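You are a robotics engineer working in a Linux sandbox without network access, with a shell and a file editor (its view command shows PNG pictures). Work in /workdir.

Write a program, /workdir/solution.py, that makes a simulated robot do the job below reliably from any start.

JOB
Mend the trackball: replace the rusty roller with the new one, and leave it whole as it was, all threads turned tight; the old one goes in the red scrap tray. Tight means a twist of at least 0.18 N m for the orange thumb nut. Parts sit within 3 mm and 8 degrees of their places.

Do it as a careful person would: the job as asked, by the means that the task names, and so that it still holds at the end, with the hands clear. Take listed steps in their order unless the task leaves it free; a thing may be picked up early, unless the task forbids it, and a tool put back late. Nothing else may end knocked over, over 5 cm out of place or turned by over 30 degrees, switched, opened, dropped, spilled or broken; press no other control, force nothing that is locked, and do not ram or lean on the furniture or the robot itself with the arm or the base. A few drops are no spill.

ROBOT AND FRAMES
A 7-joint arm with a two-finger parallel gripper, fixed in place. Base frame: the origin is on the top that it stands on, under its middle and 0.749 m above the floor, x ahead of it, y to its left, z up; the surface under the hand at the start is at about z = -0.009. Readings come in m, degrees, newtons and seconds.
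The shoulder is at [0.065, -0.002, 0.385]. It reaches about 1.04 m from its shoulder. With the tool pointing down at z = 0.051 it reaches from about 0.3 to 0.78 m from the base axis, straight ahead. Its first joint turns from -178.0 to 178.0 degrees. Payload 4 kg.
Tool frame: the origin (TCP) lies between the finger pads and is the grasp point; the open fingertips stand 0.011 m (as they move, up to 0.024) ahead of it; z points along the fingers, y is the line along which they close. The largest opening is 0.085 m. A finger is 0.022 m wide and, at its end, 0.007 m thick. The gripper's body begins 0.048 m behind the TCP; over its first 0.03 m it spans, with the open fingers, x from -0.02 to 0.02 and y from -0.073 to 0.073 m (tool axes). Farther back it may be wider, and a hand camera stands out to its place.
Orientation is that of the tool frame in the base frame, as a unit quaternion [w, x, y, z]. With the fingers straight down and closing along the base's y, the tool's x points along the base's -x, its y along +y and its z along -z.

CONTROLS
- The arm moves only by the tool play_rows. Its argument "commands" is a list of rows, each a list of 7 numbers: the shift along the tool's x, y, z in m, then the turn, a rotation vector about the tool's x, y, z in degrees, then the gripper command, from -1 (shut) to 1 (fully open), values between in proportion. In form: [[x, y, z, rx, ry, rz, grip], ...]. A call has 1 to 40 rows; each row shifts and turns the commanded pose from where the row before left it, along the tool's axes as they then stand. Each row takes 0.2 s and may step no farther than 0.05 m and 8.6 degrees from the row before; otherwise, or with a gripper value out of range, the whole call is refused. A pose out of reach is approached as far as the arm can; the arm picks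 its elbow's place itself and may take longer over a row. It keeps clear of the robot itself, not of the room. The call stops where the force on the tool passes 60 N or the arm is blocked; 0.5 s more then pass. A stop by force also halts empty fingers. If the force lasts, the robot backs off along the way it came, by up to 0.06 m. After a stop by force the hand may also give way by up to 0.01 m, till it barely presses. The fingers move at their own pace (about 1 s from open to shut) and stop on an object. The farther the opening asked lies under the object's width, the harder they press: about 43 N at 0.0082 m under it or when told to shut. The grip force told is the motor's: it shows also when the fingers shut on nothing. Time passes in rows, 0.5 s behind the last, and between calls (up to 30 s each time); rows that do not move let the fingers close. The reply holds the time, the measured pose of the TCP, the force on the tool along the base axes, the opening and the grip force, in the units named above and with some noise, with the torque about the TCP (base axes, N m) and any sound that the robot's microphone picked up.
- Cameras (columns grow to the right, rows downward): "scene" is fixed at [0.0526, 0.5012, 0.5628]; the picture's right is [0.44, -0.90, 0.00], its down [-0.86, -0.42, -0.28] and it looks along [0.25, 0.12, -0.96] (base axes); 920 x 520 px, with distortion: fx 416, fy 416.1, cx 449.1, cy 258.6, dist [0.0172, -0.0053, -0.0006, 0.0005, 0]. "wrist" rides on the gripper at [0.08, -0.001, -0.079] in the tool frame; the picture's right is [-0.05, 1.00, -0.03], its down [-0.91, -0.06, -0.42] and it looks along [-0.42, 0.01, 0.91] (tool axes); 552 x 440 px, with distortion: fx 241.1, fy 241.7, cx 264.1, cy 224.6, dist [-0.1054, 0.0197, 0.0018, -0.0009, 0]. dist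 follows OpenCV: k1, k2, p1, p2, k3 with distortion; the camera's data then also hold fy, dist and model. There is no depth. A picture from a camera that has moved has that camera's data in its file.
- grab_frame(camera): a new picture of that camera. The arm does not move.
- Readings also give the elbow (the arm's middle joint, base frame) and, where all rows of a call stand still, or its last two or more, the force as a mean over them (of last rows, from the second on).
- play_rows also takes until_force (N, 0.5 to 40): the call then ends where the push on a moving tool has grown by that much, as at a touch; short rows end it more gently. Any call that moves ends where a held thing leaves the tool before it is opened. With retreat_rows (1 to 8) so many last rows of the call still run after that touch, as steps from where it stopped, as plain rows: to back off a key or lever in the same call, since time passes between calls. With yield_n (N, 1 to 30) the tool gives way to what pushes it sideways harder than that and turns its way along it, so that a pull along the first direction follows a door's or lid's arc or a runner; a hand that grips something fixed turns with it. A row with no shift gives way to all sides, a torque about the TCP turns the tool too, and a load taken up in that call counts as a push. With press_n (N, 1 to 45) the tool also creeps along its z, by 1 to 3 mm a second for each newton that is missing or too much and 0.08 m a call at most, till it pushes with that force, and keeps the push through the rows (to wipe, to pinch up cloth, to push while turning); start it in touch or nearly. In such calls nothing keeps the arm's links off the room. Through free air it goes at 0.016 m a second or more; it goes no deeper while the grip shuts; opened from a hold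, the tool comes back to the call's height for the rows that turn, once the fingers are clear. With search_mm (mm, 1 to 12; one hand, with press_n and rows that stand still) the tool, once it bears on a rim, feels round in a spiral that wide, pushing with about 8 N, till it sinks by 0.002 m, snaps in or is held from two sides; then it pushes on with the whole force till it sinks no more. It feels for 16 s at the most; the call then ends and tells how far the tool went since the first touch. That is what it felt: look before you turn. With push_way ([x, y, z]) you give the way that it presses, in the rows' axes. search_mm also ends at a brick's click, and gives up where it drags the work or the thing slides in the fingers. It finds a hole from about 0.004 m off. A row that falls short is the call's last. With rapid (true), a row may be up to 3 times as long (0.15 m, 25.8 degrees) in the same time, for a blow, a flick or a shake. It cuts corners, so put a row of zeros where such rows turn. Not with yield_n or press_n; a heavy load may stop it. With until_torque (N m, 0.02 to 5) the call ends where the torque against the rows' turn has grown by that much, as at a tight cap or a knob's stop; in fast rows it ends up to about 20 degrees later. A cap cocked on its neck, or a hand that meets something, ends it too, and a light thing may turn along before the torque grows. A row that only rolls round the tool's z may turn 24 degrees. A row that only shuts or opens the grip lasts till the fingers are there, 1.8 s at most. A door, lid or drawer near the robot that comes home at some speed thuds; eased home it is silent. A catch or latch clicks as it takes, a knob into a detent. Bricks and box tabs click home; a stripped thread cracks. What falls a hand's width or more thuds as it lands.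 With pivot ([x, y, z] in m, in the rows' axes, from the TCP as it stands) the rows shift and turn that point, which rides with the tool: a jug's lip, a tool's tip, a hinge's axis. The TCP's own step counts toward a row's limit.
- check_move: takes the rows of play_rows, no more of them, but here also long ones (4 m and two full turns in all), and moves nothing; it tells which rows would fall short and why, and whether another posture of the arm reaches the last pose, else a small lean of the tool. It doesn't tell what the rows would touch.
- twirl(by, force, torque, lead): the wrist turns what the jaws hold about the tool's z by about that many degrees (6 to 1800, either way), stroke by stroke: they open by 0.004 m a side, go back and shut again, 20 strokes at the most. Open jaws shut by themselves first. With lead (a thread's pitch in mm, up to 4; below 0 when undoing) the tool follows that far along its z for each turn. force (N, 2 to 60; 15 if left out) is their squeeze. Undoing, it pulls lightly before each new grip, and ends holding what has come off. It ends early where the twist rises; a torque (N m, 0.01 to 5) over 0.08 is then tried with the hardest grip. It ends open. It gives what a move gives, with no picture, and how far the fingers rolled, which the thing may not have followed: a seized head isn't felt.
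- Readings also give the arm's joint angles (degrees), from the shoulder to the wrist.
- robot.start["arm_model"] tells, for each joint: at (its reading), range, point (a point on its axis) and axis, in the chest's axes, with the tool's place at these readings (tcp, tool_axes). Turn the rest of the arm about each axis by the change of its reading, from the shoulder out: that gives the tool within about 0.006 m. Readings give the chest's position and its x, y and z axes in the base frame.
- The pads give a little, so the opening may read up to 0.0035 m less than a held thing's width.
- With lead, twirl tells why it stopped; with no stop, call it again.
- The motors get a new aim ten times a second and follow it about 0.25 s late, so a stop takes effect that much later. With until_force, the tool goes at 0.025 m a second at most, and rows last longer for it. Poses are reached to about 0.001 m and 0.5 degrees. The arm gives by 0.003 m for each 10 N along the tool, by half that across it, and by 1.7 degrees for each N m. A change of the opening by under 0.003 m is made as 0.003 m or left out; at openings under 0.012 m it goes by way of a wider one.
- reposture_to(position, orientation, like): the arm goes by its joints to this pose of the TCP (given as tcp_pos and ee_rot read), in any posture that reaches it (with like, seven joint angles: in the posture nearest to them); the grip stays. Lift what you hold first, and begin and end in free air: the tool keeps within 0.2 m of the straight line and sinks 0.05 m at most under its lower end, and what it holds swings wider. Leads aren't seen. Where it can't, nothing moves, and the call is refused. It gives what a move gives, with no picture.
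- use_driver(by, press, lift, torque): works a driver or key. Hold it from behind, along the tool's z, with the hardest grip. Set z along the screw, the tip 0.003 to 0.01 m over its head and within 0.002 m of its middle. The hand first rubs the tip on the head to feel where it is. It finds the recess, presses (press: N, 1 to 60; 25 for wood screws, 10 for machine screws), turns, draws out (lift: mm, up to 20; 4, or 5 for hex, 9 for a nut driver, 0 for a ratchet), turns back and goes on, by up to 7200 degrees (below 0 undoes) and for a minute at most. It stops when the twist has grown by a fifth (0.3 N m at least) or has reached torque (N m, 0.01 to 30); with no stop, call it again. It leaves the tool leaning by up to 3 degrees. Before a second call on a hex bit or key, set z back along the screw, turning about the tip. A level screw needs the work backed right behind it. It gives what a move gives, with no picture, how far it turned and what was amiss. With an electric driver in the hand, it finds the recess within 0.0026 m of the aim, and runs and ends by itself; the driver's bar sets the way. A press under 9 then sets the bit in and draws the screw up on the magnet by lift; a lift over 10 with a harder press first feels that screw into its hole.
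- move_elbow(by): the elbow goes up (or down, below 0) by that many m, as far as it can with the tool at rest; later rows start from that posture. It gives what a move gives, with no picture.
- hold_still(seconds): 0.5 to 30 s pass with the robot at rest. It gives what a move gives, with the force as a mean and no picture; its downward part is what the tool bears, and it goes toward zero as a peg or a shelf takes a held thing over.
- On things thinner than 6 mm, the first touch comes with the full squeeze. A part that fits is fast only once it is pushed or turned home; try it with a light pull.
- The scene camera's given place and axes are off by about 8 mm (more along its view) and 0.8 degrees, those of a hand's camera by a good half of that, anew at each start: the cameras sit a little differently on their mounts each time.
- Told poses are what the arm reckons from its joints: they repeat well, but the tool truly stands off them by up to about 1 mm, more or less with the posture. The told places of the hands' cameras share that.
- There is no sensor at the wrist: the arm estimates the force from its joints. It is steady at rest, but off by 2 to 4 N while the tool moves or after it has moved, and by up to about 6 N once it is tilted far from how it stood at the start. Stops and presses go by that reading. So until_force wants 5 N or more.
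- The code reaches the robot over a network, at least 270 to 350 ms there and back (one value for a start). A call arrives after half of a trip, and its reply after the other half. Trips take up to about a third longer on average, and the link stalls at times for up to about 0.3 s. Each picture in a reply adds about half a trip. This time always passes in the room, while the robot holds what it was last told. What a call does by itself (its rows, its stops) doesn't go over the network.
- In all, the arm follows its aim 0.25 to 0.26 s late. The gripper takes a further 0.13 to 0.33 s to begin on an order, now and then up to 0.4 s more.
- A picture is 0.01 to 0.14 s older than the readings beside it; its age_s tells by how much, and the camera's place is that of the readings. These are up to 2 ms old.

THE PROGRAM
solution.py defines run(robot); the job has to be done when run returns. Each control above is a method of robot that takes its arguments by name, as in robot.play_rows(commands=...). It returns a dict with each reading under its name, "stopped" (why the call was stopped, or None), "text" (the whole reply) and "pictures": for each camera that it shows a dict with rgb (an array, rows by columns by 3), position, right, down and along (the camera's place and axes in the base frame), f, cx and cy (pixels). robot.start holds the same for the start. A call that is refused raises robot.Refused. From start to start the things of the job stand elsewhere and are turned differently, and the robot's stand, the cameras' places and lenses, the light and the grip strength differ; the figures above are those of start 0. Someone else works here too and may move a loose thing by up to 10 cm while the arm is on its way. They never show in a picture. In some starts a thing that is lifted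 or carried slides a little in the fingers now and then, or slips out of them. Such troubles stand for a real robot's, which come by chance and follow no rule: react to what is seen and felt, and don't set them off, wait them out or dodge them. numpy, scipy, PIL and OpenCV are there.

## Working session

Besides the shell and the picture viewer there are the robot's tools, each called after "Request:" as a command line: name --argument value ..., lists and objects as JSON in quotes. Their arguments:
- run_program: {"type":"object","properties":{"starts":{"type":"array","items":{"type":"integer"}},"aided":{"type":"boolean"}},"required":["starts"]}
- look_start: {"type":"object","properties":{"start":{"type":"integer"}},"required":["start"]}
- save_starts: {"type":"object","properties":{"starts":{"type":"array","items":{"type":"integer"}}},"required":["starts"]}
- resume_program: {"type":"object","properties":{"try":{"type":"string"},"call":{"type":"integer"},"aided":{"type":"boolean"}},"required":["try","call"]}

Start 0 reads:
t: 0.0
tcp_pos: [0.239, 0.4562, 0.3017]
ee_rot: [0.0, 0.0, 1.0, 0.0]
wrist_force: [0.0, 0.0, 0.0]
wrist_torque: [-0.01, 0.0, 0.0]
gripper_width: 0.0853
grasp_force: 0.0
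joint angles: [63.5, 30.1, -7.7, 86.4, 4.3, 63.9, 107.9]
elbow: [0.1589, 0.186, 0.7489]
chest position: [-0.0, -0.0001, 0.3848]
chest axes: [[1.0, 0.0001, 0.0], [-0.0001, 1.0, 0.0], [0.0, 0.0, 1.0]]
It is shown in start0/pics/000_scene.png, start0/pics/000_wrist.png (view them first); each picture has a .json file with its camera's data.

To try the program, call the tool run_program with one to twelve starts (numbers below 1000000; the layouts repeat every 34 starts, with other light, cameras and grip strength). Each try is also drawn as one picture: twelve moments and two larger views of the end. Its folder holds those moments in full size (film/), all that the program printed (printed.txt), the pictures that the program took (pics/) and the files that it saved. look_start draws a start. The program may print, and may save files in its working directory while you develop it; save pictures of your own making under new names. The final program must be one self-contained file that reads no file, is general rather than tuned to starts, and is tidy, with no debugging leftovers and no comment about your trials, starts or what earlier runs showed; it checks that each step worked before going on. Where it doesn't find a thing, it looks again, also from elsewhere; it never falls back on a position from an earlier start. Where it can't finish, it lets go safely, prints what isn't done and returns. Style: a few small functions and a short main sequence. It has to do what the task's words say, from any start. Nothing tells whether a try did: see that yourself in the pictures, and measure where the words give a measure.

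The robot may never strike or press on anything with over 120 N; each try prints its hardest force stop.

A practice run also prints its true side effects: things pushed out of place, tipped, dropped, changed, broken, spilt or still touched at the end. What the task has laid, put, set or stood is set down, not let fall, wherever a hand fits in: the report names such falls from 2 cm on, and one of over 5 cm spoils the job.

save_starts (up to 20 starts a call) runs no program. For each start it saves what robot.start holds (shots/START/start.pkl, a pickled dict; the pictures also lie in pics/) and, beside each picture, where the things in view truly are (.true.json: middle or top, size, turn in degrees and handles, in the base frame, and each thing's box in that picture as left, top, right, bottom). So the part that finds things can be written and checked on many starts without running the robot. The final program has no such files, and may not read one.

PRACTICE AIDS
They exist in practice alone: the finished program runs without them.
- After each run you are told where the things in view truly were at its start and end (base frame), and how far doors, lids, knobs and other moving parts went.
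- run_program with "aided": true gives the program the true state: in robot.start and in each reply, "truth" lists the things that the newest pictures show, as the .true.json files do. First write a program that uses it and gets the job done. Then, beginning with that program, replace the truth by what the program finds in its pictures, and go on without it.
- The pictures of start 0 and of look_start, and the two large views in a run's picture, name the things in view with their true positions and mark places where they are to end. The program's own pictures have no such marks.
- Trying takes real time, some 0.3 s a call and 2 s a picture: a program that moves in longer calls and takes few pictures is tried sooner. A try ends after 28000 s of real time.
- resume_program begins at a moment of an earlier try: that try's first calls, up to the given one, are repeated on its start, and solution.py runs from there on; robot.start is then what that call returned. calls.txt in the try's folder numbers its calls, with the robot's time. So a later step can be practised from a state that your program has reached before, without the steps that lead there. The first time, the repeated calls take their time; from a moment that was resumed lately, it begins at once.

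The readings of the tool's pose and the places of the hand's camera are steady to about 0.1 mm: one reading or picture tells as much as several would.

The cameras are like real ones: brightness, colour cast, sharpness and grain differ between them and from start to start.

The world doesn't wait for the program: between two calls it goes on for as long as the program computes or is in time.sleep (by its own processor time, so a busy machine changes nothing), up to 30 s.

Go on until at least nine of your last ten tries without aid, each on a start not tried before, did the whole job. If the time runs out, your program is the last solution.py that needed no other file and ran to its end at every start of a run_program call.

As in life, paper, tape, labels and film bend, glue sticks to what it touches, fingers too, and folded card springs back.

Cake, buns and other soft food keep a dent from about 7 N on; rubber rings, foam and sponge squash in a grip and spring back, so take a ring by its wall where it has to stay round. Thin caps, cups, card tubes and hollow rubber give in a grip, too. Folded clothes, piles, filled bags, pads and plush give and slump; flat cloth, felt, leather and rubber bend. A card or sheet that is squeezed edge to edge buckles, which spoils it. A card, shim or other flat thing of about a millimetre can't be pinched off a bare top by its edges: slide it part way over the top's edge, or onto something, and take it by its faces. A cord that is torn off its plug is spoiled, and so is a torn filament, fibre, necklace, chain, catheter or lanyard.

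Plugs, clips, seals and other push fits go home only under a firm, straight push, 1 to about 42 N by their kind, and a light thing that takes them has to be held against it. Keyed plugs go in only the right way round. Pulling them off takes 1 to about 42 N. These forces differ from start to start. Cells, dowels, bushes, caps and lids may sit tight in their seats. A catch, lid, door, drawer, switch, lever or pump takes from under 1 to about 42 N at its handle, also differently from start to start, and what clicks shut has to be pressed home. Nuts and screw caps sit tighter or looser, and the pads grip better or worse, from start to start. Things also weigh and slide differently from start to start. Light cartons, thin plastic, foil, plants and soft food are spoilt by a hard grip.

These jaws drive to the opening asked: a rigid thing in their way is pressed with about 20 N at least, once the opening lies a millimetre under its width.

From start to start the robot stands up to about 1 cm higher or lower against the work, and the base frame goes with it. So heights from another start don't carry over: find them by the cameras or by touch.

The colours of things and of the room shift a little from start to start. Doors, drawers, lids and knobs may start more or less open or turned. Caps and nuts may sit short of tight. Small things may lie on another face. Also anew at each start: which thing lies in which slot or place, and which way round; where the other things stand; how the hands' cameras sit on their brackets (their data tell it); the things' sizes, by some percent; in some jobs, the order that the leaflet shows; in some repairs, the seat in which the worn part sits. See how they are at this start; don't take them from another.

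```bash
cd /workdir; ls -laR . | head -50; cat start0/pics/*.json; nproc; python3 -V
```

```text
.:
total 16
drwxr-xr-x  4 agent agent 4096 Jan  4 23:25 .
drwxr-xr-x 22 root  root  4096 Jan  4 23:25 ..
drwxr-xr-x  2 agent agent 4096 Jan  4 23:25 pics
drwxr-xr-x  3 agent agent 4096 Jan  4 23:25 start0

./pics:
total 8
drwxr-xr-x 2 agent agent 4096 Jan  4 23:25 .
drwxr-xr-x 4 agent agent 4096 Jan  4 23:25 ..

./start0:
total 12
drwxr-xr-x 3 agent agent 4096 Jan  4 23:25 .
drwxr-xr-x 4 agent agent 4096 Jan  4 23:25 ..
drwxr-xr-x 2 agent agent 4096 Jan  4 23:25 pics

./start0/pics:
total 1116
drwxr-xr-x 2 agent agent   4096 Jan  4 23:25 .
drwxr-xr-x 3 agent agent   4096 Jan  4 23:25 ..
-rw-r--r-- 1 agent agent    275 Jan  1  1970 000_scene.json
-rw-r--r-- 1 agent agent 767092 Jan  1  1970 000_scene.png
-rw-r--r-- 1 agent agent    274 Jan  1  1970 000_wrist.json
-rw-r--r-- 1 agent agent 353332 Jan  1  1970 000_wrist.png
{"position": [0.0526, 0.5012, 0.5628], "right": [0.4377, -0.8991, 0.0], "down": [-0.864, -0.4206, -0.2769], "along": [0.249, 0.1212, -0.9609], "f": 416.0, "cx": 449.1, "cy": 258.6, "fy": 416.1, "dist": [0.0172, -0.0053, -0.0006, 0.0005, 0], "model": "radial", "age_s": 0.119}{"position": [0.1582, 0.456, 0.3789], "right": [0.051, 0.9982, 0.0324], "down": [0.9061, -0.0599, 0.4187], "along": [0.4199, 0.008, -0.9076], "f": 241.1, "cx": 264.1, "cy": 224.6, "fy": 241.7, "dist": [-0.1054, 0.0197, 0.0018, -0.0009, 0], "model": "radial", "age_s": 0.134}2
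Python 3.13.15
```

View /workdir/start0/pics/000_scene.png

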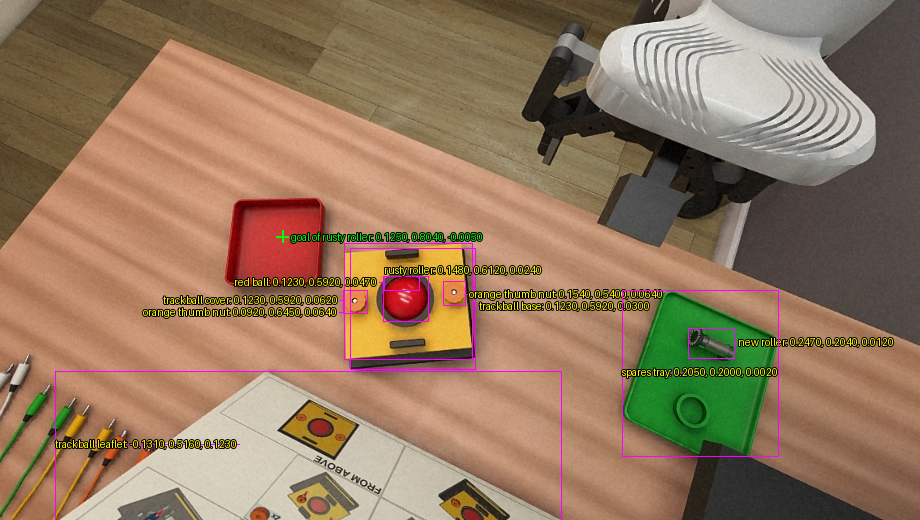

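View /workdir/start0/pics/000_wrist.png

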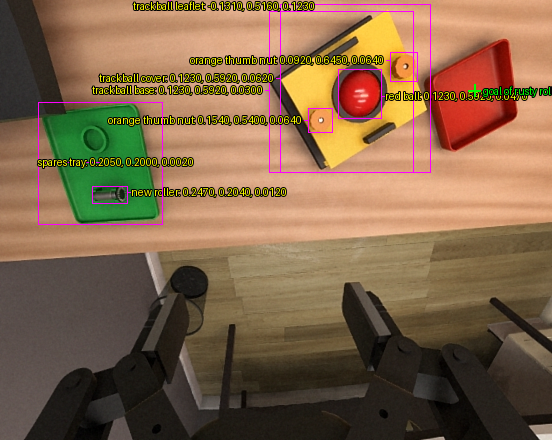

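Request:
save_starts --starts '[0,1,2,3,4,5,6,7,8,9,10,11,12,13,14,15,16,17,18,19]'

```text
shots/0: start.pkl, pics/000_scene.true.json, pics/000_wrist.true.json
shots/1: start.pkl, pics/000_scene.true.json, pics/000_wrist.true.json
shots/2: start.pkl, pics/000_scene.true.json, pics/000_wrist.true.json
shots/3: start.pkl, pics/000_scene.true.json, pics/000_wrist.true.json
shots/4: start.pkl, pics/000_scene.true.json, pics/000_wrist.true.json
shots/5: start.pkl, pics/000_scene.true.json, pics/000_wrist.true.json
shots/6: start.pkl, pics/000_scene.true.json, pics/000_wrist.true.json
shots/7: start.pkl, pics/000_scene.true.json, pics/000_wrist.true.json
shots/8: start.pkl, pics/000_scene.true.json, pics/000_wrist.true.json
shots/9: start.pkl, pics/000_scene.true.json, pics/000_wrist.true.json
shots/10: start.pkl, pics/000_scene.true.json, pics/000_wrist.true.json
shots/11: start.pkl, pics/000_scene.true.json, pics/000_wrist.true.json
shots/12: start.pkl, pics/000_scene.true.json, pics/000_wrist.true.json
shots/13: start.pkl, pics/000_scene.true.json, pics/000_wrist.true.json
shots/14: start.pkl, pics/000_scene.true.json, pics/000_wrist.true.json
shots/15: start.pkl, pics/000_scene.true.json, pics/000_wrist.true.json
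shots/16: start.pkl, pics/000_scene.true.json, pics/000_wrist.true.json
shots/17: start.pkl, pics/000_scene.true.json, pics/000_wrist.true.json
shots/18: start.pkl, pics/000_scene.true.json, pics/000_wrist.true.json
shots/19: start.pkl, pics/000_scene.true.json, pics/000_wrist.true.json
```

Request:
look_start --start 1

```text
t: 0.0
tcp_pos: [0.4363, 0.324, 0.3382]
ee_rot: [0.0, 0.001, 1.0, 0.0]
wrist_force: [0.1, 0.0, 0.0]
wrist_torque: [0.0, 0.02, -0.01]
gripper_width: 0.0853
grasp_force: 0.1
joint angles: [33.8, 29.2, -10.9, 81.0, 5.6, 70.3, 134.7]
elbow: [0.233, 0.1091, 0.7529]
chest position: [-0.0001, 0.0001, 0.3849]
chest axes: [[1.0, 0.0, 0.0], [0.0, 1.0, 0.0], [0.0, 0.0, 1.0]]
pictures: runs/002_start1/pics/000_scene.png, runs/002_start1/pics/000_wrist.png
```

```bash
cd /workdir; cat shots/0/pics/000_scene.true.json; echo; python3 -c "
import pickle
d=pickle.load(open('shots/0/start.pkl','rb'))
for k,v in d.items():
    if k=='pictures':
        for c,p in v.items(): print(c,{a:(b if a!='rgb' else b.shape) for a,b in p.items()})
    else: print(k,v)
"; pip list 2>/dev/null
```

```text
{"time_s": 0.0, "things": [{"name": "trackball base", "centre": [0.123, 0.592, 0.03], "size": [0.168, 0.156, 0.079], "yaw": 120.0, "tilt": 0, "foot_top_z": [-0.009, 0.07], "box": [350, 248, 475, 369]}, {"name": "new roller", "centre": [0.247, 0.204, 0.012], "size": [0.049, 0.027, 0.027], "yaw": 89.0, "tilt": 0, "foot_top_z": [-0.002, 0.025], "box": [688, 328, 734, 358]}, {"name": "red ball", "centre": [0.123, 0.592, 0.047], "size": [0.06, 0.06, 0.06], "yaw": 120.0, "tilt": 1, "foot_top_z": [0.017, 0.078], "box": [383, 276, 428, 321]}, {"name": "trackball cover", "centre": [0.123, 0.592, 0.062], "size": [0.154, 0.135, 0.021], "yaw": 120.0, "tilt": 0, "foot_top_z": [0.052, 0.073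], "box": [344, 243, 472, 359]}, {"name": "orange thumb nut", "centre": [0.154, 0.54, 0.064], "size": [0.026, 0.026, 0.016], "yaw": 120.0, "tilt": 0, "foot_top_z": [0.056, 0.072], "box": [443, 281, 465, 305]}, {"name": "orange thumb nut", "centre": [0.092, 0.645, 0.064], "size": [0.026, 0.026, 0.016], "yaw": 120.0, "tilt": 0, "foot_top_z": [0.056, 0.072], "box": [343, 290, 367, 313]}, {"name": "rusty roller", "centre": [0.148, 0.612, 0.024], "size": [0.049, 0.027, 0.027], "yaw": 120.0, "tilt": 2, "foot_top_z": [0.011, 0.038], "box": [384, 276, 419, 290]}, {"name": "scrap", "top": [0.125, 0.804, -0.005], "size": [0.121, 0.121], "yaw": 117.0}, {"name": "spares tray", "centre": [0.205, 0.2, 0.002], "size": [0.158, 0.19, 0.023], "yaw": 89.0, "tilt": 0, "foot_top_z": [-0.009, 0.014], "box": [622, 290, 778, 456]}, {"name": "trackball leaflet", "centre": [-0.131, 0.516, 0.123], "size": [0.42, 0.193, 0.265], "yaw": 91.0, "tilt": 0, "foot_top_z": [-0.009, 0.256], "box": [55, 371, 561, 523]}]}
stopped None
text t: 0.0
tcp_pos: [0.239, 0.4562, 0.3017]
ee_rot: [0.0, 0.0, 1.0, 0.0]
wrist_force: [0.0, 0.0, 0.0]
wrist_torque: [-0.01, 0.0, 0.0]
gripper_width: 0.0853
grasp_force: 0.0
joint angles: [63.5, 30.1, -7.7, 86.4, 4.3, 63.9, 107.9]
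elbow: [0.1589, 0.186, 0.7489]
chest position: [-0.0, -0.0001, 0.3848]
chest axes: [[1.0, 0.0001, 0.0], [-0.0001, 1.0, 0.0], [0.0, 0.0, 1.0]]
t 0.0
tcp_pos [0.239, 0.4562, 0.3017]
ee_rot [0.0, 0.0, 1.0, 0.0]
wrist_force [0.0, 0.0, 0.0]
wrist_torque [-0.01, 0.0, 0.0]
gripper_width 0.0853
grasp_force 0.0
joint angles [63.5, 30.1, -7.7, 86.4, 4.3, 63.9, 107.9]
elbow [0.1589, 0.186, 0.7489]
chest position [-0.0, -0.0001, 0.3848]
chest axes [[1.0, 0.0001, 0.0], [-0.0001, 1.0, 0.0], [0.0, 0.0, 1.0]]
scene {'position': array([0.0526, 0.5012, 0.5628]), 'right': array([ 0.4377, -0.8991,  0.    ]), 'down': array([-0.864 , -0.4206, -0.2769]), 'along': array([ 0.249 ,  0.1212, -0.9609]), 'f': 416.0, 'cx': 449.1, 'cy': 258.6, 'fy': 416.1, 'dist': array([ 0.0172, -0.0053, -0.0006,  0.0005,  0.    ]), 'model': 'radial', 'age_s': 0.119, 'rgb': (520, 920, 3)}
wrist {'position': array([0.1582, 0.456 , 0.3789]), 'right': array([0.051 , 0.9982, 0.0324]), 'down': array([ 0.9061, -0.0599,  0.4187]), 'along': array([ 0.4199,  0.008 , -0.9076]), 'f': 241.1, 'cx': 264.1, 'cy': 224.6, 'fy': 241.7, 'dist': array([-0.1054,  0.0197,  0.0018, -0.0009,  0.    ]), 'model': 'radial', 'age_s': 0.134, 'rgb': (440, 552, 3)}
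arm_model {'at': [63.53, 30.08, -7.7, 86.38, 4.3, 63.86, 107.93], 'range': [[-175.0, 175.0], [-126.0, 126.0], [-175.0, 175.0], [2.0, 145.0], [-175.0, 175.0], [-117.0, 117.0], [-175.0, 175.0]], 'point': [[0.06, 0.0, -0.1283], [0.0648, -0.0024, 0.0], [0.1175, 0.0891, 0.1821], [0.1585, 0.1857, 0.3646], [0.21, 0.3658, 0.2731], [0.2391, 0.4564, 0.2264], [0.2389, 0.4563, 0.0589]], 'axis': [[0.0, 0.0, 1.0], [-0.8952, 0.4458, 0.0], [-0.2234, -0.4486, -0.8654], [-0.9388, 0.3379, 0.0672], [-0.2759, -0.8541, 0.441], [-0.9516, 0.3073, -0.0001], [0.0001, 0.0006, 1.0]], 'slides': [False, False, False, False, False, False, False], 'tcp': [0.2389, 0.4562, -0.0831], 'tool_axes': [[-1.0, -0.0006, 0.0001], [-0.0006, 1.0, -0.0006], [-0.0001, -0.0006, -1.0]]}
```

View /workdir/runs/002_start1/pics/000_scene.png

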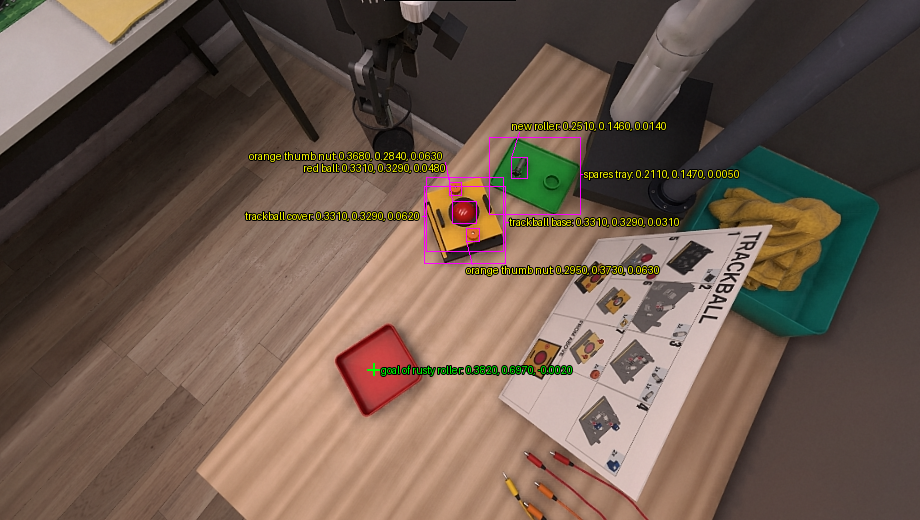

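View /workdir/runs/002_start1/pics/000_wrist.png

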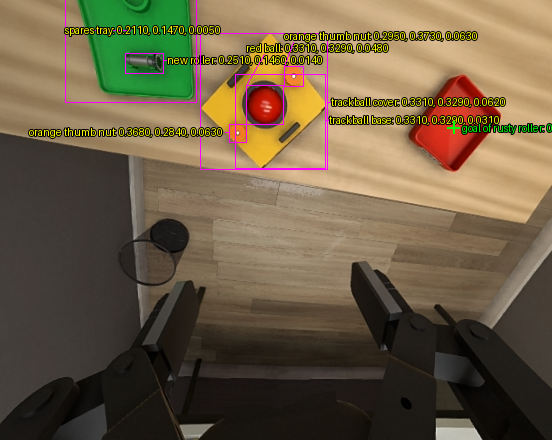

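Request:
save_starts --starts '[20,21,22,23,24,25,26,27,28,29,30,31,32,33]'

```text
shots/20: start.pkl, pics/000_scene.true.json, pics/000_wrist.true.json
shots/21: start.pkl, pics/000_scene.true.json, pics/000_wrist.true.json
shots/22: start.pkl, pics/000_scene.true.json, pics/000_wrist.true.json
shots/23: start.pkl, pics/000_scene.true.json, pics/000_wrist.true.json
shots/24: start.pkl, pics/000_scene.true.json, pics/000_wrist.true.json
shots/25: start.pkl, pics/000_scene.true.json, pics/000_wrist.true.json
shots/26: start.pkl, pics/000_scene.true.json, pics/000_wrist.true.json
shots/27: start.pkl, pics/000_scene.true.json, pics/000_wrist.true.json
shots/28: start.pkl, pics/000_scene.true.json, pics/000_wrist.true.json
shots/29: start.pkl, pics/000_scene.true.json, pics/000_wrist.true.json
shots/30: start.pkl, pics/000_scene.true.json, pics/000_wrist.true.json
shots/31: start.pkl, pics/000_scene.true.json, pics/000_wrist.true.json
shots/32: start.pkl, pics/000_scene.true.json, pics/000_wrist.true.json
shots/33: start.pkl, pics/000_scene.true.json, pics/000_wrist.true.json
```

```bash
cd /workdir; mkdir -p dev; cat > dev/ov.py <<'E'
import pickle, json, numpy as np, cv2
for s in range(34):
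    d=pickle.load(open(f'shots/{s}/start.pkl','rb'))
    T={}
    for c in ('scene','wrist'):
        for t in json.load(open(f'shots/{s}/pics/000_{c}.true.json'))['things']:
            T[(t['name'],tuple(t.get('centre',t.get('top'))))]=t
    print(s,'tcp',d['tcp_pos'],d['ee_rot'],'cam',d['scene']['position'],d['scene']['f'],d['wrist']['f'])
    for t in T.values():
        if t['name'] in('trackball leaflet','trackball base','new roller','rusty roller','scrap','spares tray'):
            print('    ',t['name'],t.get('centre',t.get('top')),t['size'],t['yaw'],t.get('tilt'),t.get('foot_top_z'))
for c,n,sz in (('scene',12,(613,346)),('wrist',17,(368,293))):
  for k in range(0,34,n):
    ims=[]
    for s in range(k,k+n):
        if s<34:
            d=pickle.load(open(f'shots/{s}/start.pkl','rb')); d=d.get('pictures',d)
            im=cv2.resize(d[c]['rgb'][:,:,::-1],sz,interpolation=cv2.INTER_AREA); cv2.putText(im,str(s),(5,25),0,1,(255,255,0),2)
        else: im=np.zeros((sz[1],sz[0],3),np.uint8)
        ims.append(im)
    w=3 if c=='scene' else 5
    while len(ims)%w: ims.append(np.zeros_like(ims[0]))
    cv2.imwrite(f'dev/ov_{c}_{k}.png',np.vstack([np.hstack(ims[i:i+w]) for i in range(0,len(ims),w)]))
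E
sed -i "s/d\['scene'\]/d['pictures']['scene']/g; s/d\['wrist'\]/d['pictures']['wrist']/g" dev/ov.py; python3 dev/ov.py
```

```text
0 tcp [0.239, 0.4562, 0.3017] [0.0, 0.0, 1.0, 0.0] cam [0.0526 0.5012 0.5628] 416.0 241.1
     trackball base [0.123, 0.592, 0.03] [0.168, 0.156, 0.079] 120.0 0 [-0.009, 0.07]
     new roller [0.247, 0.204, 0.012] [0.049, 0.027, 0.027] 89.0 0 [-0.002, 0.025]
     rusty roller [0.148, 0.612, 0.024] [0.049, 0.027, 0.027] 120.0 2 [0.011, 0.038]
     scrap [0.125, 0.804, -0.005] [0.121, 0.121] 117.0 None None
     spares tray [0.205, 0.2, 0.002] [0.158, 0.19, 0.023] 89.0 0 [-0.009, 0.014]
     trackball leaflet [-0.131, 0.516, 0.123] [0.42, 0.193, 0.265] 91.0 0 [-0.009, 0.256]
1 tcp [0.4363, 0.324, 0.3382] [0.0, 0.001, 1.0, 0.0] cam [0.2211 0.6471 0.7245] 323.0 218.4
     trackball base [0.331, 0.329, 0.031] [0.16, 0.148, 0.075] 129.0 0 [-0.006, 0.069]
     new roller [0.251, 0.146, 0.014] [0.047, 0.025, 0.025] 82.0 0 [0.001, 0.027]
     scrap [0.382, 0.697, -0.002] [0.129, 0.129] 54.0 None None
     spares tray [0.211, 0.147, 0.005] [0.15, 0.18, 0.022] 82.0 0 [-0.006, 0.016]
2 tcp [-0.2356, -0.4003, 0.3003] [-0.001, 0.0, 1.0, 0.0] cam [ 0.0477 -0.6481  0.7297] 368.6 255.0
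     trackball base [0.081, -0.465, 0.036] [0.156, 0.144, 0.073] 133.0 0 [0.0, 0.073]
     new roller [0.188, -0.787, 0.019] [0.046, 0.025, 0.025] 87.0 0 [0.006, 0.031]
     scrap [0.046, -0.213, 0.004] [0.124, 0.124] 135.0 None None
     trackball leaflet [-0.16, -0.557, 0.132] [0.42, 0.193, 0.265] 104.0 0 [0.0, 0.265]
3 tcp [0.4885, 0.239, 0.3096] [0.0, 0.001, 1.0, 0.001] cam [0.22   0.6456 0.725 ] 319.5 249.4
     trackball base [0.306, 0.469, 0.032] [0.154, 0.142, 0.072] 107.0 0 [-0.004, 0.068]
     new roller [0.234, 0.148, 0.015] [0.045, 0.024, 0.024] 67.0 0 [0.003, 0.028]
     scrap [0.312, 0.681, 0.0] [0.119, 0.119] 58.0 None None
     spares tray [0.197, 0.16, 0.007] [0.144, 0.173, 0.021] 67.0 0 [-0.004, 0.017]
4 tcp [0.5287, -0.1264, 0.3157] [0.0, 0.0, 1.0, 0.0] cam [0.4031 0.4971 0.7237] 350.8 185.5
     trackball base [0.548, 0.241, 0.031] [0.162, 0.15, 0.076] -167.0 0 [-0.007, 0.069]
     new roller [0.757, 0.38, 0.013] [0.048, 0.026, 0.026] 168.0 0 [0.0, 0.026]
     scrap [0.173, 0.204, -0.003] [0.117, 0.117] -141.0 None None
     trackball leaflet [0.542, -0.038, 0.126] [0.42, 0.193, 0.265] -171.0 0 [-0.007, 0.258]
5 tcp [-0.0059, -0.4694, 0.3081] [0.001, 0.0, 1.0, 0.001] cam [ 0.2166 -0.6467  0.5678] 329.4 202.8
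     trackball base [0.016, -0.551, 0.034] [0.17, 0.157, 0.08] 157.0 0 [-0.005, 0.074]
     new roller [0.14, -0.793, 0.016] [0.05, 0.027, 0.027] 93.0 0 [0.002, 0.029]
     scrap [0.025, -0.263, -0.001] [0.122, 0.122] 89.0 None None
     trackball leaflet [-0.223, -0.52, 0.127] [0.42, 0.193, 0.265] 92.0 0 [-0.005, 0.26]
6 tcp [-0.13, -0.4415, 0.2921] [0.0, 0.0, 1.0, -0.001] cam [ 0.0529 -0.6467  0.724 ] 405.3 251.6
     trackball base [0.156, -0.571, 0.031] [0.164, 0.152, 0.077] 117.0 0 [-0.007, 0.07]
     new roller [0.176, -0.756, 0.013] [0.048, 0.026, 0.026] 107.0 0 [0.0, 0.026]
     scrap [0.026, -0.262, -0.003] [0.116, 0.116] 104.0 None None
     trackball leaflet [-0.195, -0.599, 0.125] [0.42, 0.193, 0.265] 104.0 0 [-0.007, 0.258]
7 tcp [0.1906, 0.4732, 0.3382] [0.0, 0.0, 1.0, 0.002] cam [0.2187 0.6462 0.5636] 307.2 206.5
     trackball base [0.255, 0.552, 0.031] [0.157, 0.145, 0.074] -177.0 0 [-0.005, 0.068]
     new roller [0.43, 0.738, 0.014] [0.046, 0.025, 0.025] -126.0 0 [0.002, 0.027]
     scrap [0.063, 0.249, -0.002] [0.13, 0.13] -156.0 None None
     trackball leaflet [0.464, 0.295, 0.127] [0.42, 0.193, 0.265] -131.0 0 [-0.005, 0.26]
8 tcp [0.4714, 0.1695, 0.3326] [-0.001, -0.001, 1.0, 0.0] cam [0.2263 0.4981 0.567 ] 350.3 224.4
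     trackball base [0.329, 0.279, 0.032] [0.161, 0.149, 0.075] 31.0 0 [-0.006, 0.07]
     new roller [0.208, 0.123, 0.014] [0.047, 0.026, 0.026] 49.0 0 [0.002, 0.027]
     scrap [0.572, 0.557, -0.001] [0.13, 0.13] 31.0 None None
     spares tray [0.175, 0.146, 0.006] [0.151, 0.181, 0.022] 49.0 0 [-0.006, 0.017]
9 tcp [0.2931, 0.3354, 0.3527] [0.001, 0.0, 1.0, 0.0] cam [0.219  0.4978 0.7224] 357.6 199.2
     trackball base [0.104, 0.421, 0.029] [0.162, 0.15, 0.076] 135.0 0 [-0.009, 0.068]
     new roller [0.216, 0.197, 0.012] [0.048, 0.026, 0.026] 96.0 0 [-0.001, 0.025]
     scrap [0.106, 0.775, -0.004] [0.128, 0.128] 93.0 None None
     spares tray [0.176, 0.189, 0.003] [0.152, 0.183, 0.022] 96.0 0 [-0.009, 0.014]
10 tcp [0.2396, -0.3611, 0.2982] [0.0, -0.001, 1.0, -0.001] cam [ 0.3988 -0.4992  0.7294] 430.2 231.5
     trackball base [0.291, -0.4, 0.038] [0.161, 0.149, 0.075] 83.0 0 [0.0, 0.075]
     new roller [0.309, -0.771, 0.02] [0.047, 0.026, 0.026] 71.0 0 [0.007, 0.033]
     scrap [0.162, -0.2, 0.004] [0.126, 0.126] 92.0 None None
     trackball leaflet [-0.061, -0.545, 0.133] [0.42, 0.193, 0.265] 102.0 0 [0.0, 0.265]
11 tcp [0.2874, 0.338, 0.3411] [-0.001, 0.001, 1.0, 0.0] cam [0.2231 0.6479 0.7248] 357.5 233.1
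     trackball base [0.404, 0.36, 0.032] [0.173, 0.16, 0.081] 152.0 0 [-0.009, 0.072]
     new roller [0.656, 0.405, 0.012] [0.051, 0.028, 0.028] -155.0 0 [-0.001, 0.026]
     scrap [0.103, 0.275, -0.005] [0.121, 0.121] -171.0 None None
     trackball leaflet [0.468, 0.016, 0.124] [0.42, 0.193, 0.265] -166.0 0 [-0.009, 0.256]
12 tcp [0.2875, 0.3596, 0.2503] [0.0, 0.0, 1.0, 0.001] cam [0.0569 0.4972 0.7221] 332.4 203.5
     trackball base [0.193, 0.539, 0.027] [0.151, 0.14, 0.071] 73.0 0 [-0.008, 0.063]
     new roller [0.249, 0.123, 0.011] [0.044, 0.024, 0.024] 87.0 0 [-0.001, 0.023]
     scrap [0.327, 0.692, -0.004] [0.126, 0.126] 45.0 None None
     spares tray [0.211, 0.121, 0.002] [0.141, 0.17, 0.021] 87.0 0 [-0.008, 0.013]
     trackball leaflet [-0.034, 0.471, 0.125] [0.42, 0.193, 0.265] 80.0 0 [-0.008, 0.257]
13 tcp [-0.106, 0.4467, 0.355] [0.0, -0.001, 1.0, -0.001] cam [0.2179 0.4978 0.7225] 348.0 238.3
     trackball base [0.23, 0.452, 0.03] [0.157, 0.145, 0.073] -151.0 0 [-0.006, 0.067]
     new roller [0.521, 0.6, 0.013] [0.046, 0.025, 0.025] -136.0 0 [0.001, 0.026]
     scrap [0.048, 0.295, -0.002] [0.127, 0.127] -156.0 None None
14 tcp [0.4842, -0.156, 0.3346] [0.0, 0.001, 1.0, -0.001] cam [ 0.4014 -0.4932  0.564 ] 386.3 192.9
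     trackball base [0.467, 0.026, 0.029] [0.158, 0.146, 0.074] -6.0 0 [-0.007, 0.066]
     new roller [0.236, -0.131, 0.012] [0.046, 0.025, 0.025] 14.0 0 [0.0, 0.025]
     scrap [0.818, 0.038, -0.003] [0.128, 0.128] -2.0 None None
     spares tray [0.223, -0.094, 0.003] [0.148, 0.177, 0.022] 14.0 0 [-0.007, 0.014]
15 tcp [0.1819, 0.387, 0.2861] [0.0, 0.0, 1.0, 0.0] cam [0.3984 0.4976 0.732 ] 445.2 210.1
     trackball base [0.117, 0.609, 0.028] [0.149, 0.138, 0.07] 143.0 0 [-0.007, 0.063]
     new roller [0.206, 0.238, 0.011] [0.044, 0.024, 0.024] 104.0 0 [0.0, 0.023]
     scrap [0.013, 0.802, -0.003] [0.131, 0.131] 123.0 None None
     spares tray [0.171, 0.225, 0.003] [0.14, 0.167, 0.02] 104.0 0 [-0.007, 0.013]
     trackball leaflet [-0.19, 0.449, 0.126] [0.42, 0.193, 0.265] 102.0 0 [-0.007, 0.258]
16 tcp [0.3914, -0.367, 0.3177] [0.0, 0.0, 1.0, 0.0] cam [ 0.0543 -0.4954  0.5656] 372.2 202.2
     trackball base [0.154, -0.42, 0.032] [0.151, 0.139, 0.071] 111.0 0 [-0.003, 0.067]
     new roller [0.436, -0.729, 0.015] [0.044, 0.024, 0.024] 120.0 0 [0.003, 0.027]
     rusty roller [0.179, -0.407, 0.027] [0.044, 0.024, 0.024] 111.0 2 [0.014, 0.039]
     scrap [0.056, -0.228, 0.0] [0.116, 0.116] 111.0 None None
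17 tcp [0.3391, -0.4248, 0.3043] [0.001, 0.002, 1.0, -0.001] cam [ 0.2188 -0.6487  0.7219] 455.1 236.5
     trackball base [0.129, -0.438, 0.03] [0.151, 0.139, 0.071] 129.0 0 [-0.005, 0.066]
     new roller [0.097, -0.811, 0.014] [0.044, 0.024, 0.024] 94.0 0 [0.002, 0.026]
     scrap [0.078, -0.236, -0.001] [0.122, 0.122] 95.0 None None
18 tcp [0.0257, 0.4352, 0.3326] [0.0, 0.0, 1.0, 0.0] cam [0.3958 0.4995 0.7222] 378.4 264.6
     trackball base [0.28, 0.518, 0.029] [0.157, 0.145, 0.073] -102.0 0 [-0.008, 0.066]
     new roller [0.472, 0.703, 0.012] [0.046, 0.025, 0.025] -135.0 0 [-0.001, 0.024]
     scrap [0.084, 0.297, -0.004] [0.133, 0.133] -116.0 None None
19 tcp [0.4876, -0.2568, 0.3132] [0.0, -0.001, 1.0, 0.0] cam [ 0.0536 -0.497   0.7263] 401.4 216.1
     trackball base [0.141, -0.426, 0.033] [0.166, 0.153, 0.078] 69.0 0 [-0.006, 0.072]
     new roller [0.208, -0.755, 0.015] [0.049, 0.026, 0.026] 130.0 0 [0.002, 0.028]
     scrap [0.082, -0.242, -0.002] [0.122, 0.122] 116.0 None None
20 tcp [-0.0829, 0.4529, 0.3213] [0.0, 0.0, 1.0, 0.001] cam [0.2154 0.5008 0.5666] 292.1 212.1
     trackball base [0.033, 0.495, 0.033] [0.159, 0.147, 0.075] 156.0 0 [-0.004, 0.07]
     new roller [0.202, 0.207, 0.016] [0.047, 0.025, 0.025] 85.0 0 [0.003, 0.028]
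     scrap [0.069, 0.779, 0.0] [0.117, 0.117] 76.0 None None
     trackball leaflet [-0.188, 0.428, 0.128] [0.42, 0.193, 0.265] 101.0 0 [-0.004, 0.261]
21 tcp [0.5379, 0.0764, 0.339] [0.0, 0.0, 1.0, 0.001] cam [0.4041 0.4947 0.5629] 317.8 254.9
     trackball base [0.34, 0.289, 0.028] [0.156, 0.144, 0.073] 64.0 0 [-0.008, 0.065]
     new roller [0.222, 0.084, 0.011] [0.046, 0.025, 0.025] 23.0 0 [-0.002, 0.023]
     scrap [0.674, 0.427, -0.004] [0.12, 0.12] 22.0 None None
22 tcp [0.539, -0.0698, 0.3364] [0.0, 0.0, 1.0, 0.0] cam [0.0546 0.4951 0.7305] 369.3 223.5
     trackball base [0.414, 0.252, 0.035] [0.173, 0.16, 0.081] 68.0 0 [-0.005, 0.076]
     new roller [0.221, 0.092, 0.016] [0.051, 0.028, 0.028] 42.0 0 [0.003, 0.03]
     scrap [0.585, 0.495, -0.001] [0.13, 0.13] 26.0 None None
23 tcp [0.4715, 0.2279, 0.2792] [0.001, 0.0, 1.0, 0.001] cam [0.2236 0.5008 0.7237] 324.6 217.5
     trackball base [0.426, 0.352, 0.031] [0.172, 0.159, 0.081] -84.0 0 [-0.01, 0.071]
     new roller [0.587, 0.565, 0.012] [0.051, 0.027, 0.027] -149.0 0 [-0.002, 0.025]
     scrap [0.109, 0.25, -0.006] [0.116, 0.116] -137.0 None None
     trackball leaflet [0.531, 0.148, 0.123] [0.42, 0.193, 0.265] -147.0 0 [-0.01, 0.256]
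     spares tray [0.613, 0.531, 0.002] [0.161, 0.194, 0.024] -149.0 0 [-0.01, 0.014]
24 tcp [0.0678, 0.4547, 0.3281] [0.0, 0.0, 1.0, 0.0] cam [0.3965 0.5009 0.723 ] 430.0 240.8
     trackball base [0.262, 0.486, 0.031] [0.16, 0.148, 0.075] 84.0 0 [-0.007, 0.068]
     new roller [0.2, 0.192, 0.013] [0.047, 0.026, 0.026] 86.0 0 [0.0, 0.026]
     scrap [0.247, 0.704, -0.003] [0.132, 0.132] 79.0 None None
     trackball leaflet [-0.076, 0.512, 0.126] [0.42, 0.193, 0.265] 78.0 0 [-0.007, 0.259]
     spares tray [0.16, 0.191, 0.004] [0.15, 0.18, 0.022] 86.0 0 [-0.007, 0.015]
25 tcp [0.0441, 0.4712, 0.2562] [0.0, 0.0, 1.0, 0.0] cam [0.397  0.5002 0.5652] 277.9 219.9
     trackball base [0.294, 0.417, 0.033] [0.156, 0.145, 0.073] 82.0 0 [-0.004, 0.069]
     new roller [0.278, 0.139, 0.015] [0.046, 0.025, 0.025] 61.0 0 [0.003, 0.028]
     scrap [0.282, 0.732, 0.0] [0.118, 0.118] 107.0 None None
     trackball leaflet [-0.047, 0.459, 0.129] [0.42, 0.193, 0.265] 85.0 0 [-0.004, 0.261]
26 tcp [0.227, -0.3771, 0.289] [0.0, 0.0, 1.0, 0.0] cam [ 0.056  -0.5017  0.5658] 315.2 223.0
     trackball base [0.205, -0.508, 0.031] [0.161, 0.149, 0.076] 134.0 0 [-0.006, 0.069]
     new roller [0.191, -0.81, 0.014] [0.047, 0.026, 0.026] 97.0 0 [0.001, 0.027]
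     scrap [0.199, -0.24, -0.002] [0.133, 0.133] 84.0 None None
     trackball leaflet [-0.134, -0.529, 0.126] [0.42, 0.193, 0.265] 90.0 0 [-0.006, 0.259]
27 tcp [0.2147, 0.4995, 0.2648] [0.0, -0.001, 1.0, 0.0] cam [0.2214 0.6458 0.5626] 434.9 235.5
     trackball base [0.396, 0.461, 0.03] [0.151, 0.139, 0.071] -137.0 0 [-0.005, 0.066]
     new roller [0.491, 0.675, 0.014] [0.044, 0.024, 0.024] -145.0 0 [0.002, 0.026]
     scrap [0.103, 0.356, -0.001] [0.119, 0.119] -148.0 None None
     trackball leaflet [0.485, 0.239, 0.128] [0.42, 0.193, 0.265] -145.0 0 [-0.005, 0.26]
     spares tray [0.516, 0.646, 0.005] [0.141, 0.169, 0.021] -145.0 0 [-0.005, 0.016]
28 tcp [0.3014, 0.378, 0.3619] [0.0, 0.0, 1.0, 0.0] cam [0.405  0.6471 0.734 ] 304.3 205.6
     trackball base [0.565, 0.252, 0.04] [0.173, 0.16, 0.081] -156.0 0 [-0.001, 0.08]
     new roller [0.807, 0.319, 0.021] [0.051, 0.028, 0.028] 171.0 0 [0.007, 0.035]
     scrap [0.184, 0.199, 0.003] [0.115, 0.115] -141.0 None None
29 tcp [0.3492, 0.3972, 0.3108] [0.0, 0.0, 1.0, 0.0] cam [0.4039 0.6443 0.5647] 394.9 245.6
     trackball base [0.446, 0.267, 0.03] [0.169, 0.156, 0.079] -97.0 0 [-0.01, 0.069]
     new roller [0.804, 0.374, 0.011] [0.05, 0.027, 0.027] 154.0 0 [-0.002, 0.025]
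     scrap [0.19, 0.265, -0.006] [0.133, 0.133] -178.0 None None
30 tcp [0.4096, -0.3573, 0.281] [0.0, 0.0, 1.0, 0.0] cam [ 0.0515 -0.6467  0.7305] 339.5 204.9
     trackball base [0.044, -0.63, 0.038] [0.169, 0.156, 0.079] 87.0 0 [-0.002, 0.077]
     new roller [0.1, -0.83, 0.019] [0.05, 0.027, 0.027] 79.0 0 [0.005, 0.032]
     scrap [0.074, -0.255, 0.002] [0.13, 0.13] 94.0 None None
31 tcp [0.0763, 0.4583, 0.2984] [0.0, -0.001, 1.0, -0.001] cam [0.2194 0.4997 0.5697] 289.4 212.9
     trackball base [0.42, 0.439, 0.038] [0.164, 0.151, 0.077] -130.0 0 [-0.001, 0.076]
     new roller [0.461, 0.691, 0.02] [0.048, 0.026, 0.026] -136.0 0 [0.007, 0.033]
     scrap [0.063, 0.243, 0.003] [0.134, 0.134] -143.0 None None
32 tcp [0.5408, 0.0544, 0.2716] [0.001, 0.0, 1.0, 0.0] cam [0.3996 0.4967 0.7291] 362.2 220.7
     trackball base [0.441, 0.281, 0.036] [0.156, 0.144, 0.073] 72.0 0 [-0.001, 0.072]
     new roller [0.238, 0.104, 0.018] [0.046, 0.025, 0.025] 58.0 0 [0.006, 0.031]
     scrap [0.529, 0.584, 0.003] [0.125, 0.125] 72.0 None None
     spares tray [0.203, 0.121, 0.01] [0.146, 0.175, 0.021] 58.0 0 [-0.001, 0.02]
33 tcp [0.0314, 0.4578, 0.3122] [0.0, -0.001, 1.0, 0.0] cam [0.3954 0.5028 0.5685] 283.4 224.2
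     trackball base [0.313, 0.378, 0.035] [0.168, 0.155, 0.079] 19.0 0 [-0.004, 0.074]
     new roller [0.169, 0.148, 0.016] [0.049, 0.027, 0.027] 61.0 0 [0.003, 0.03]
     scrap [0.48, 0.607, -0.001] [0.129, 0.129] 43.0 None None
     trackball leaflet [0.046, 0.524, 0.128] [0.42, 0.193, 0.265] 58.0 0 [-0.004, 0.261]
     spares tray [0.13, 0.165, 0.007] [0.157, 0.189, 0.023] 61.0 0 [-0.004, 0.019]
```

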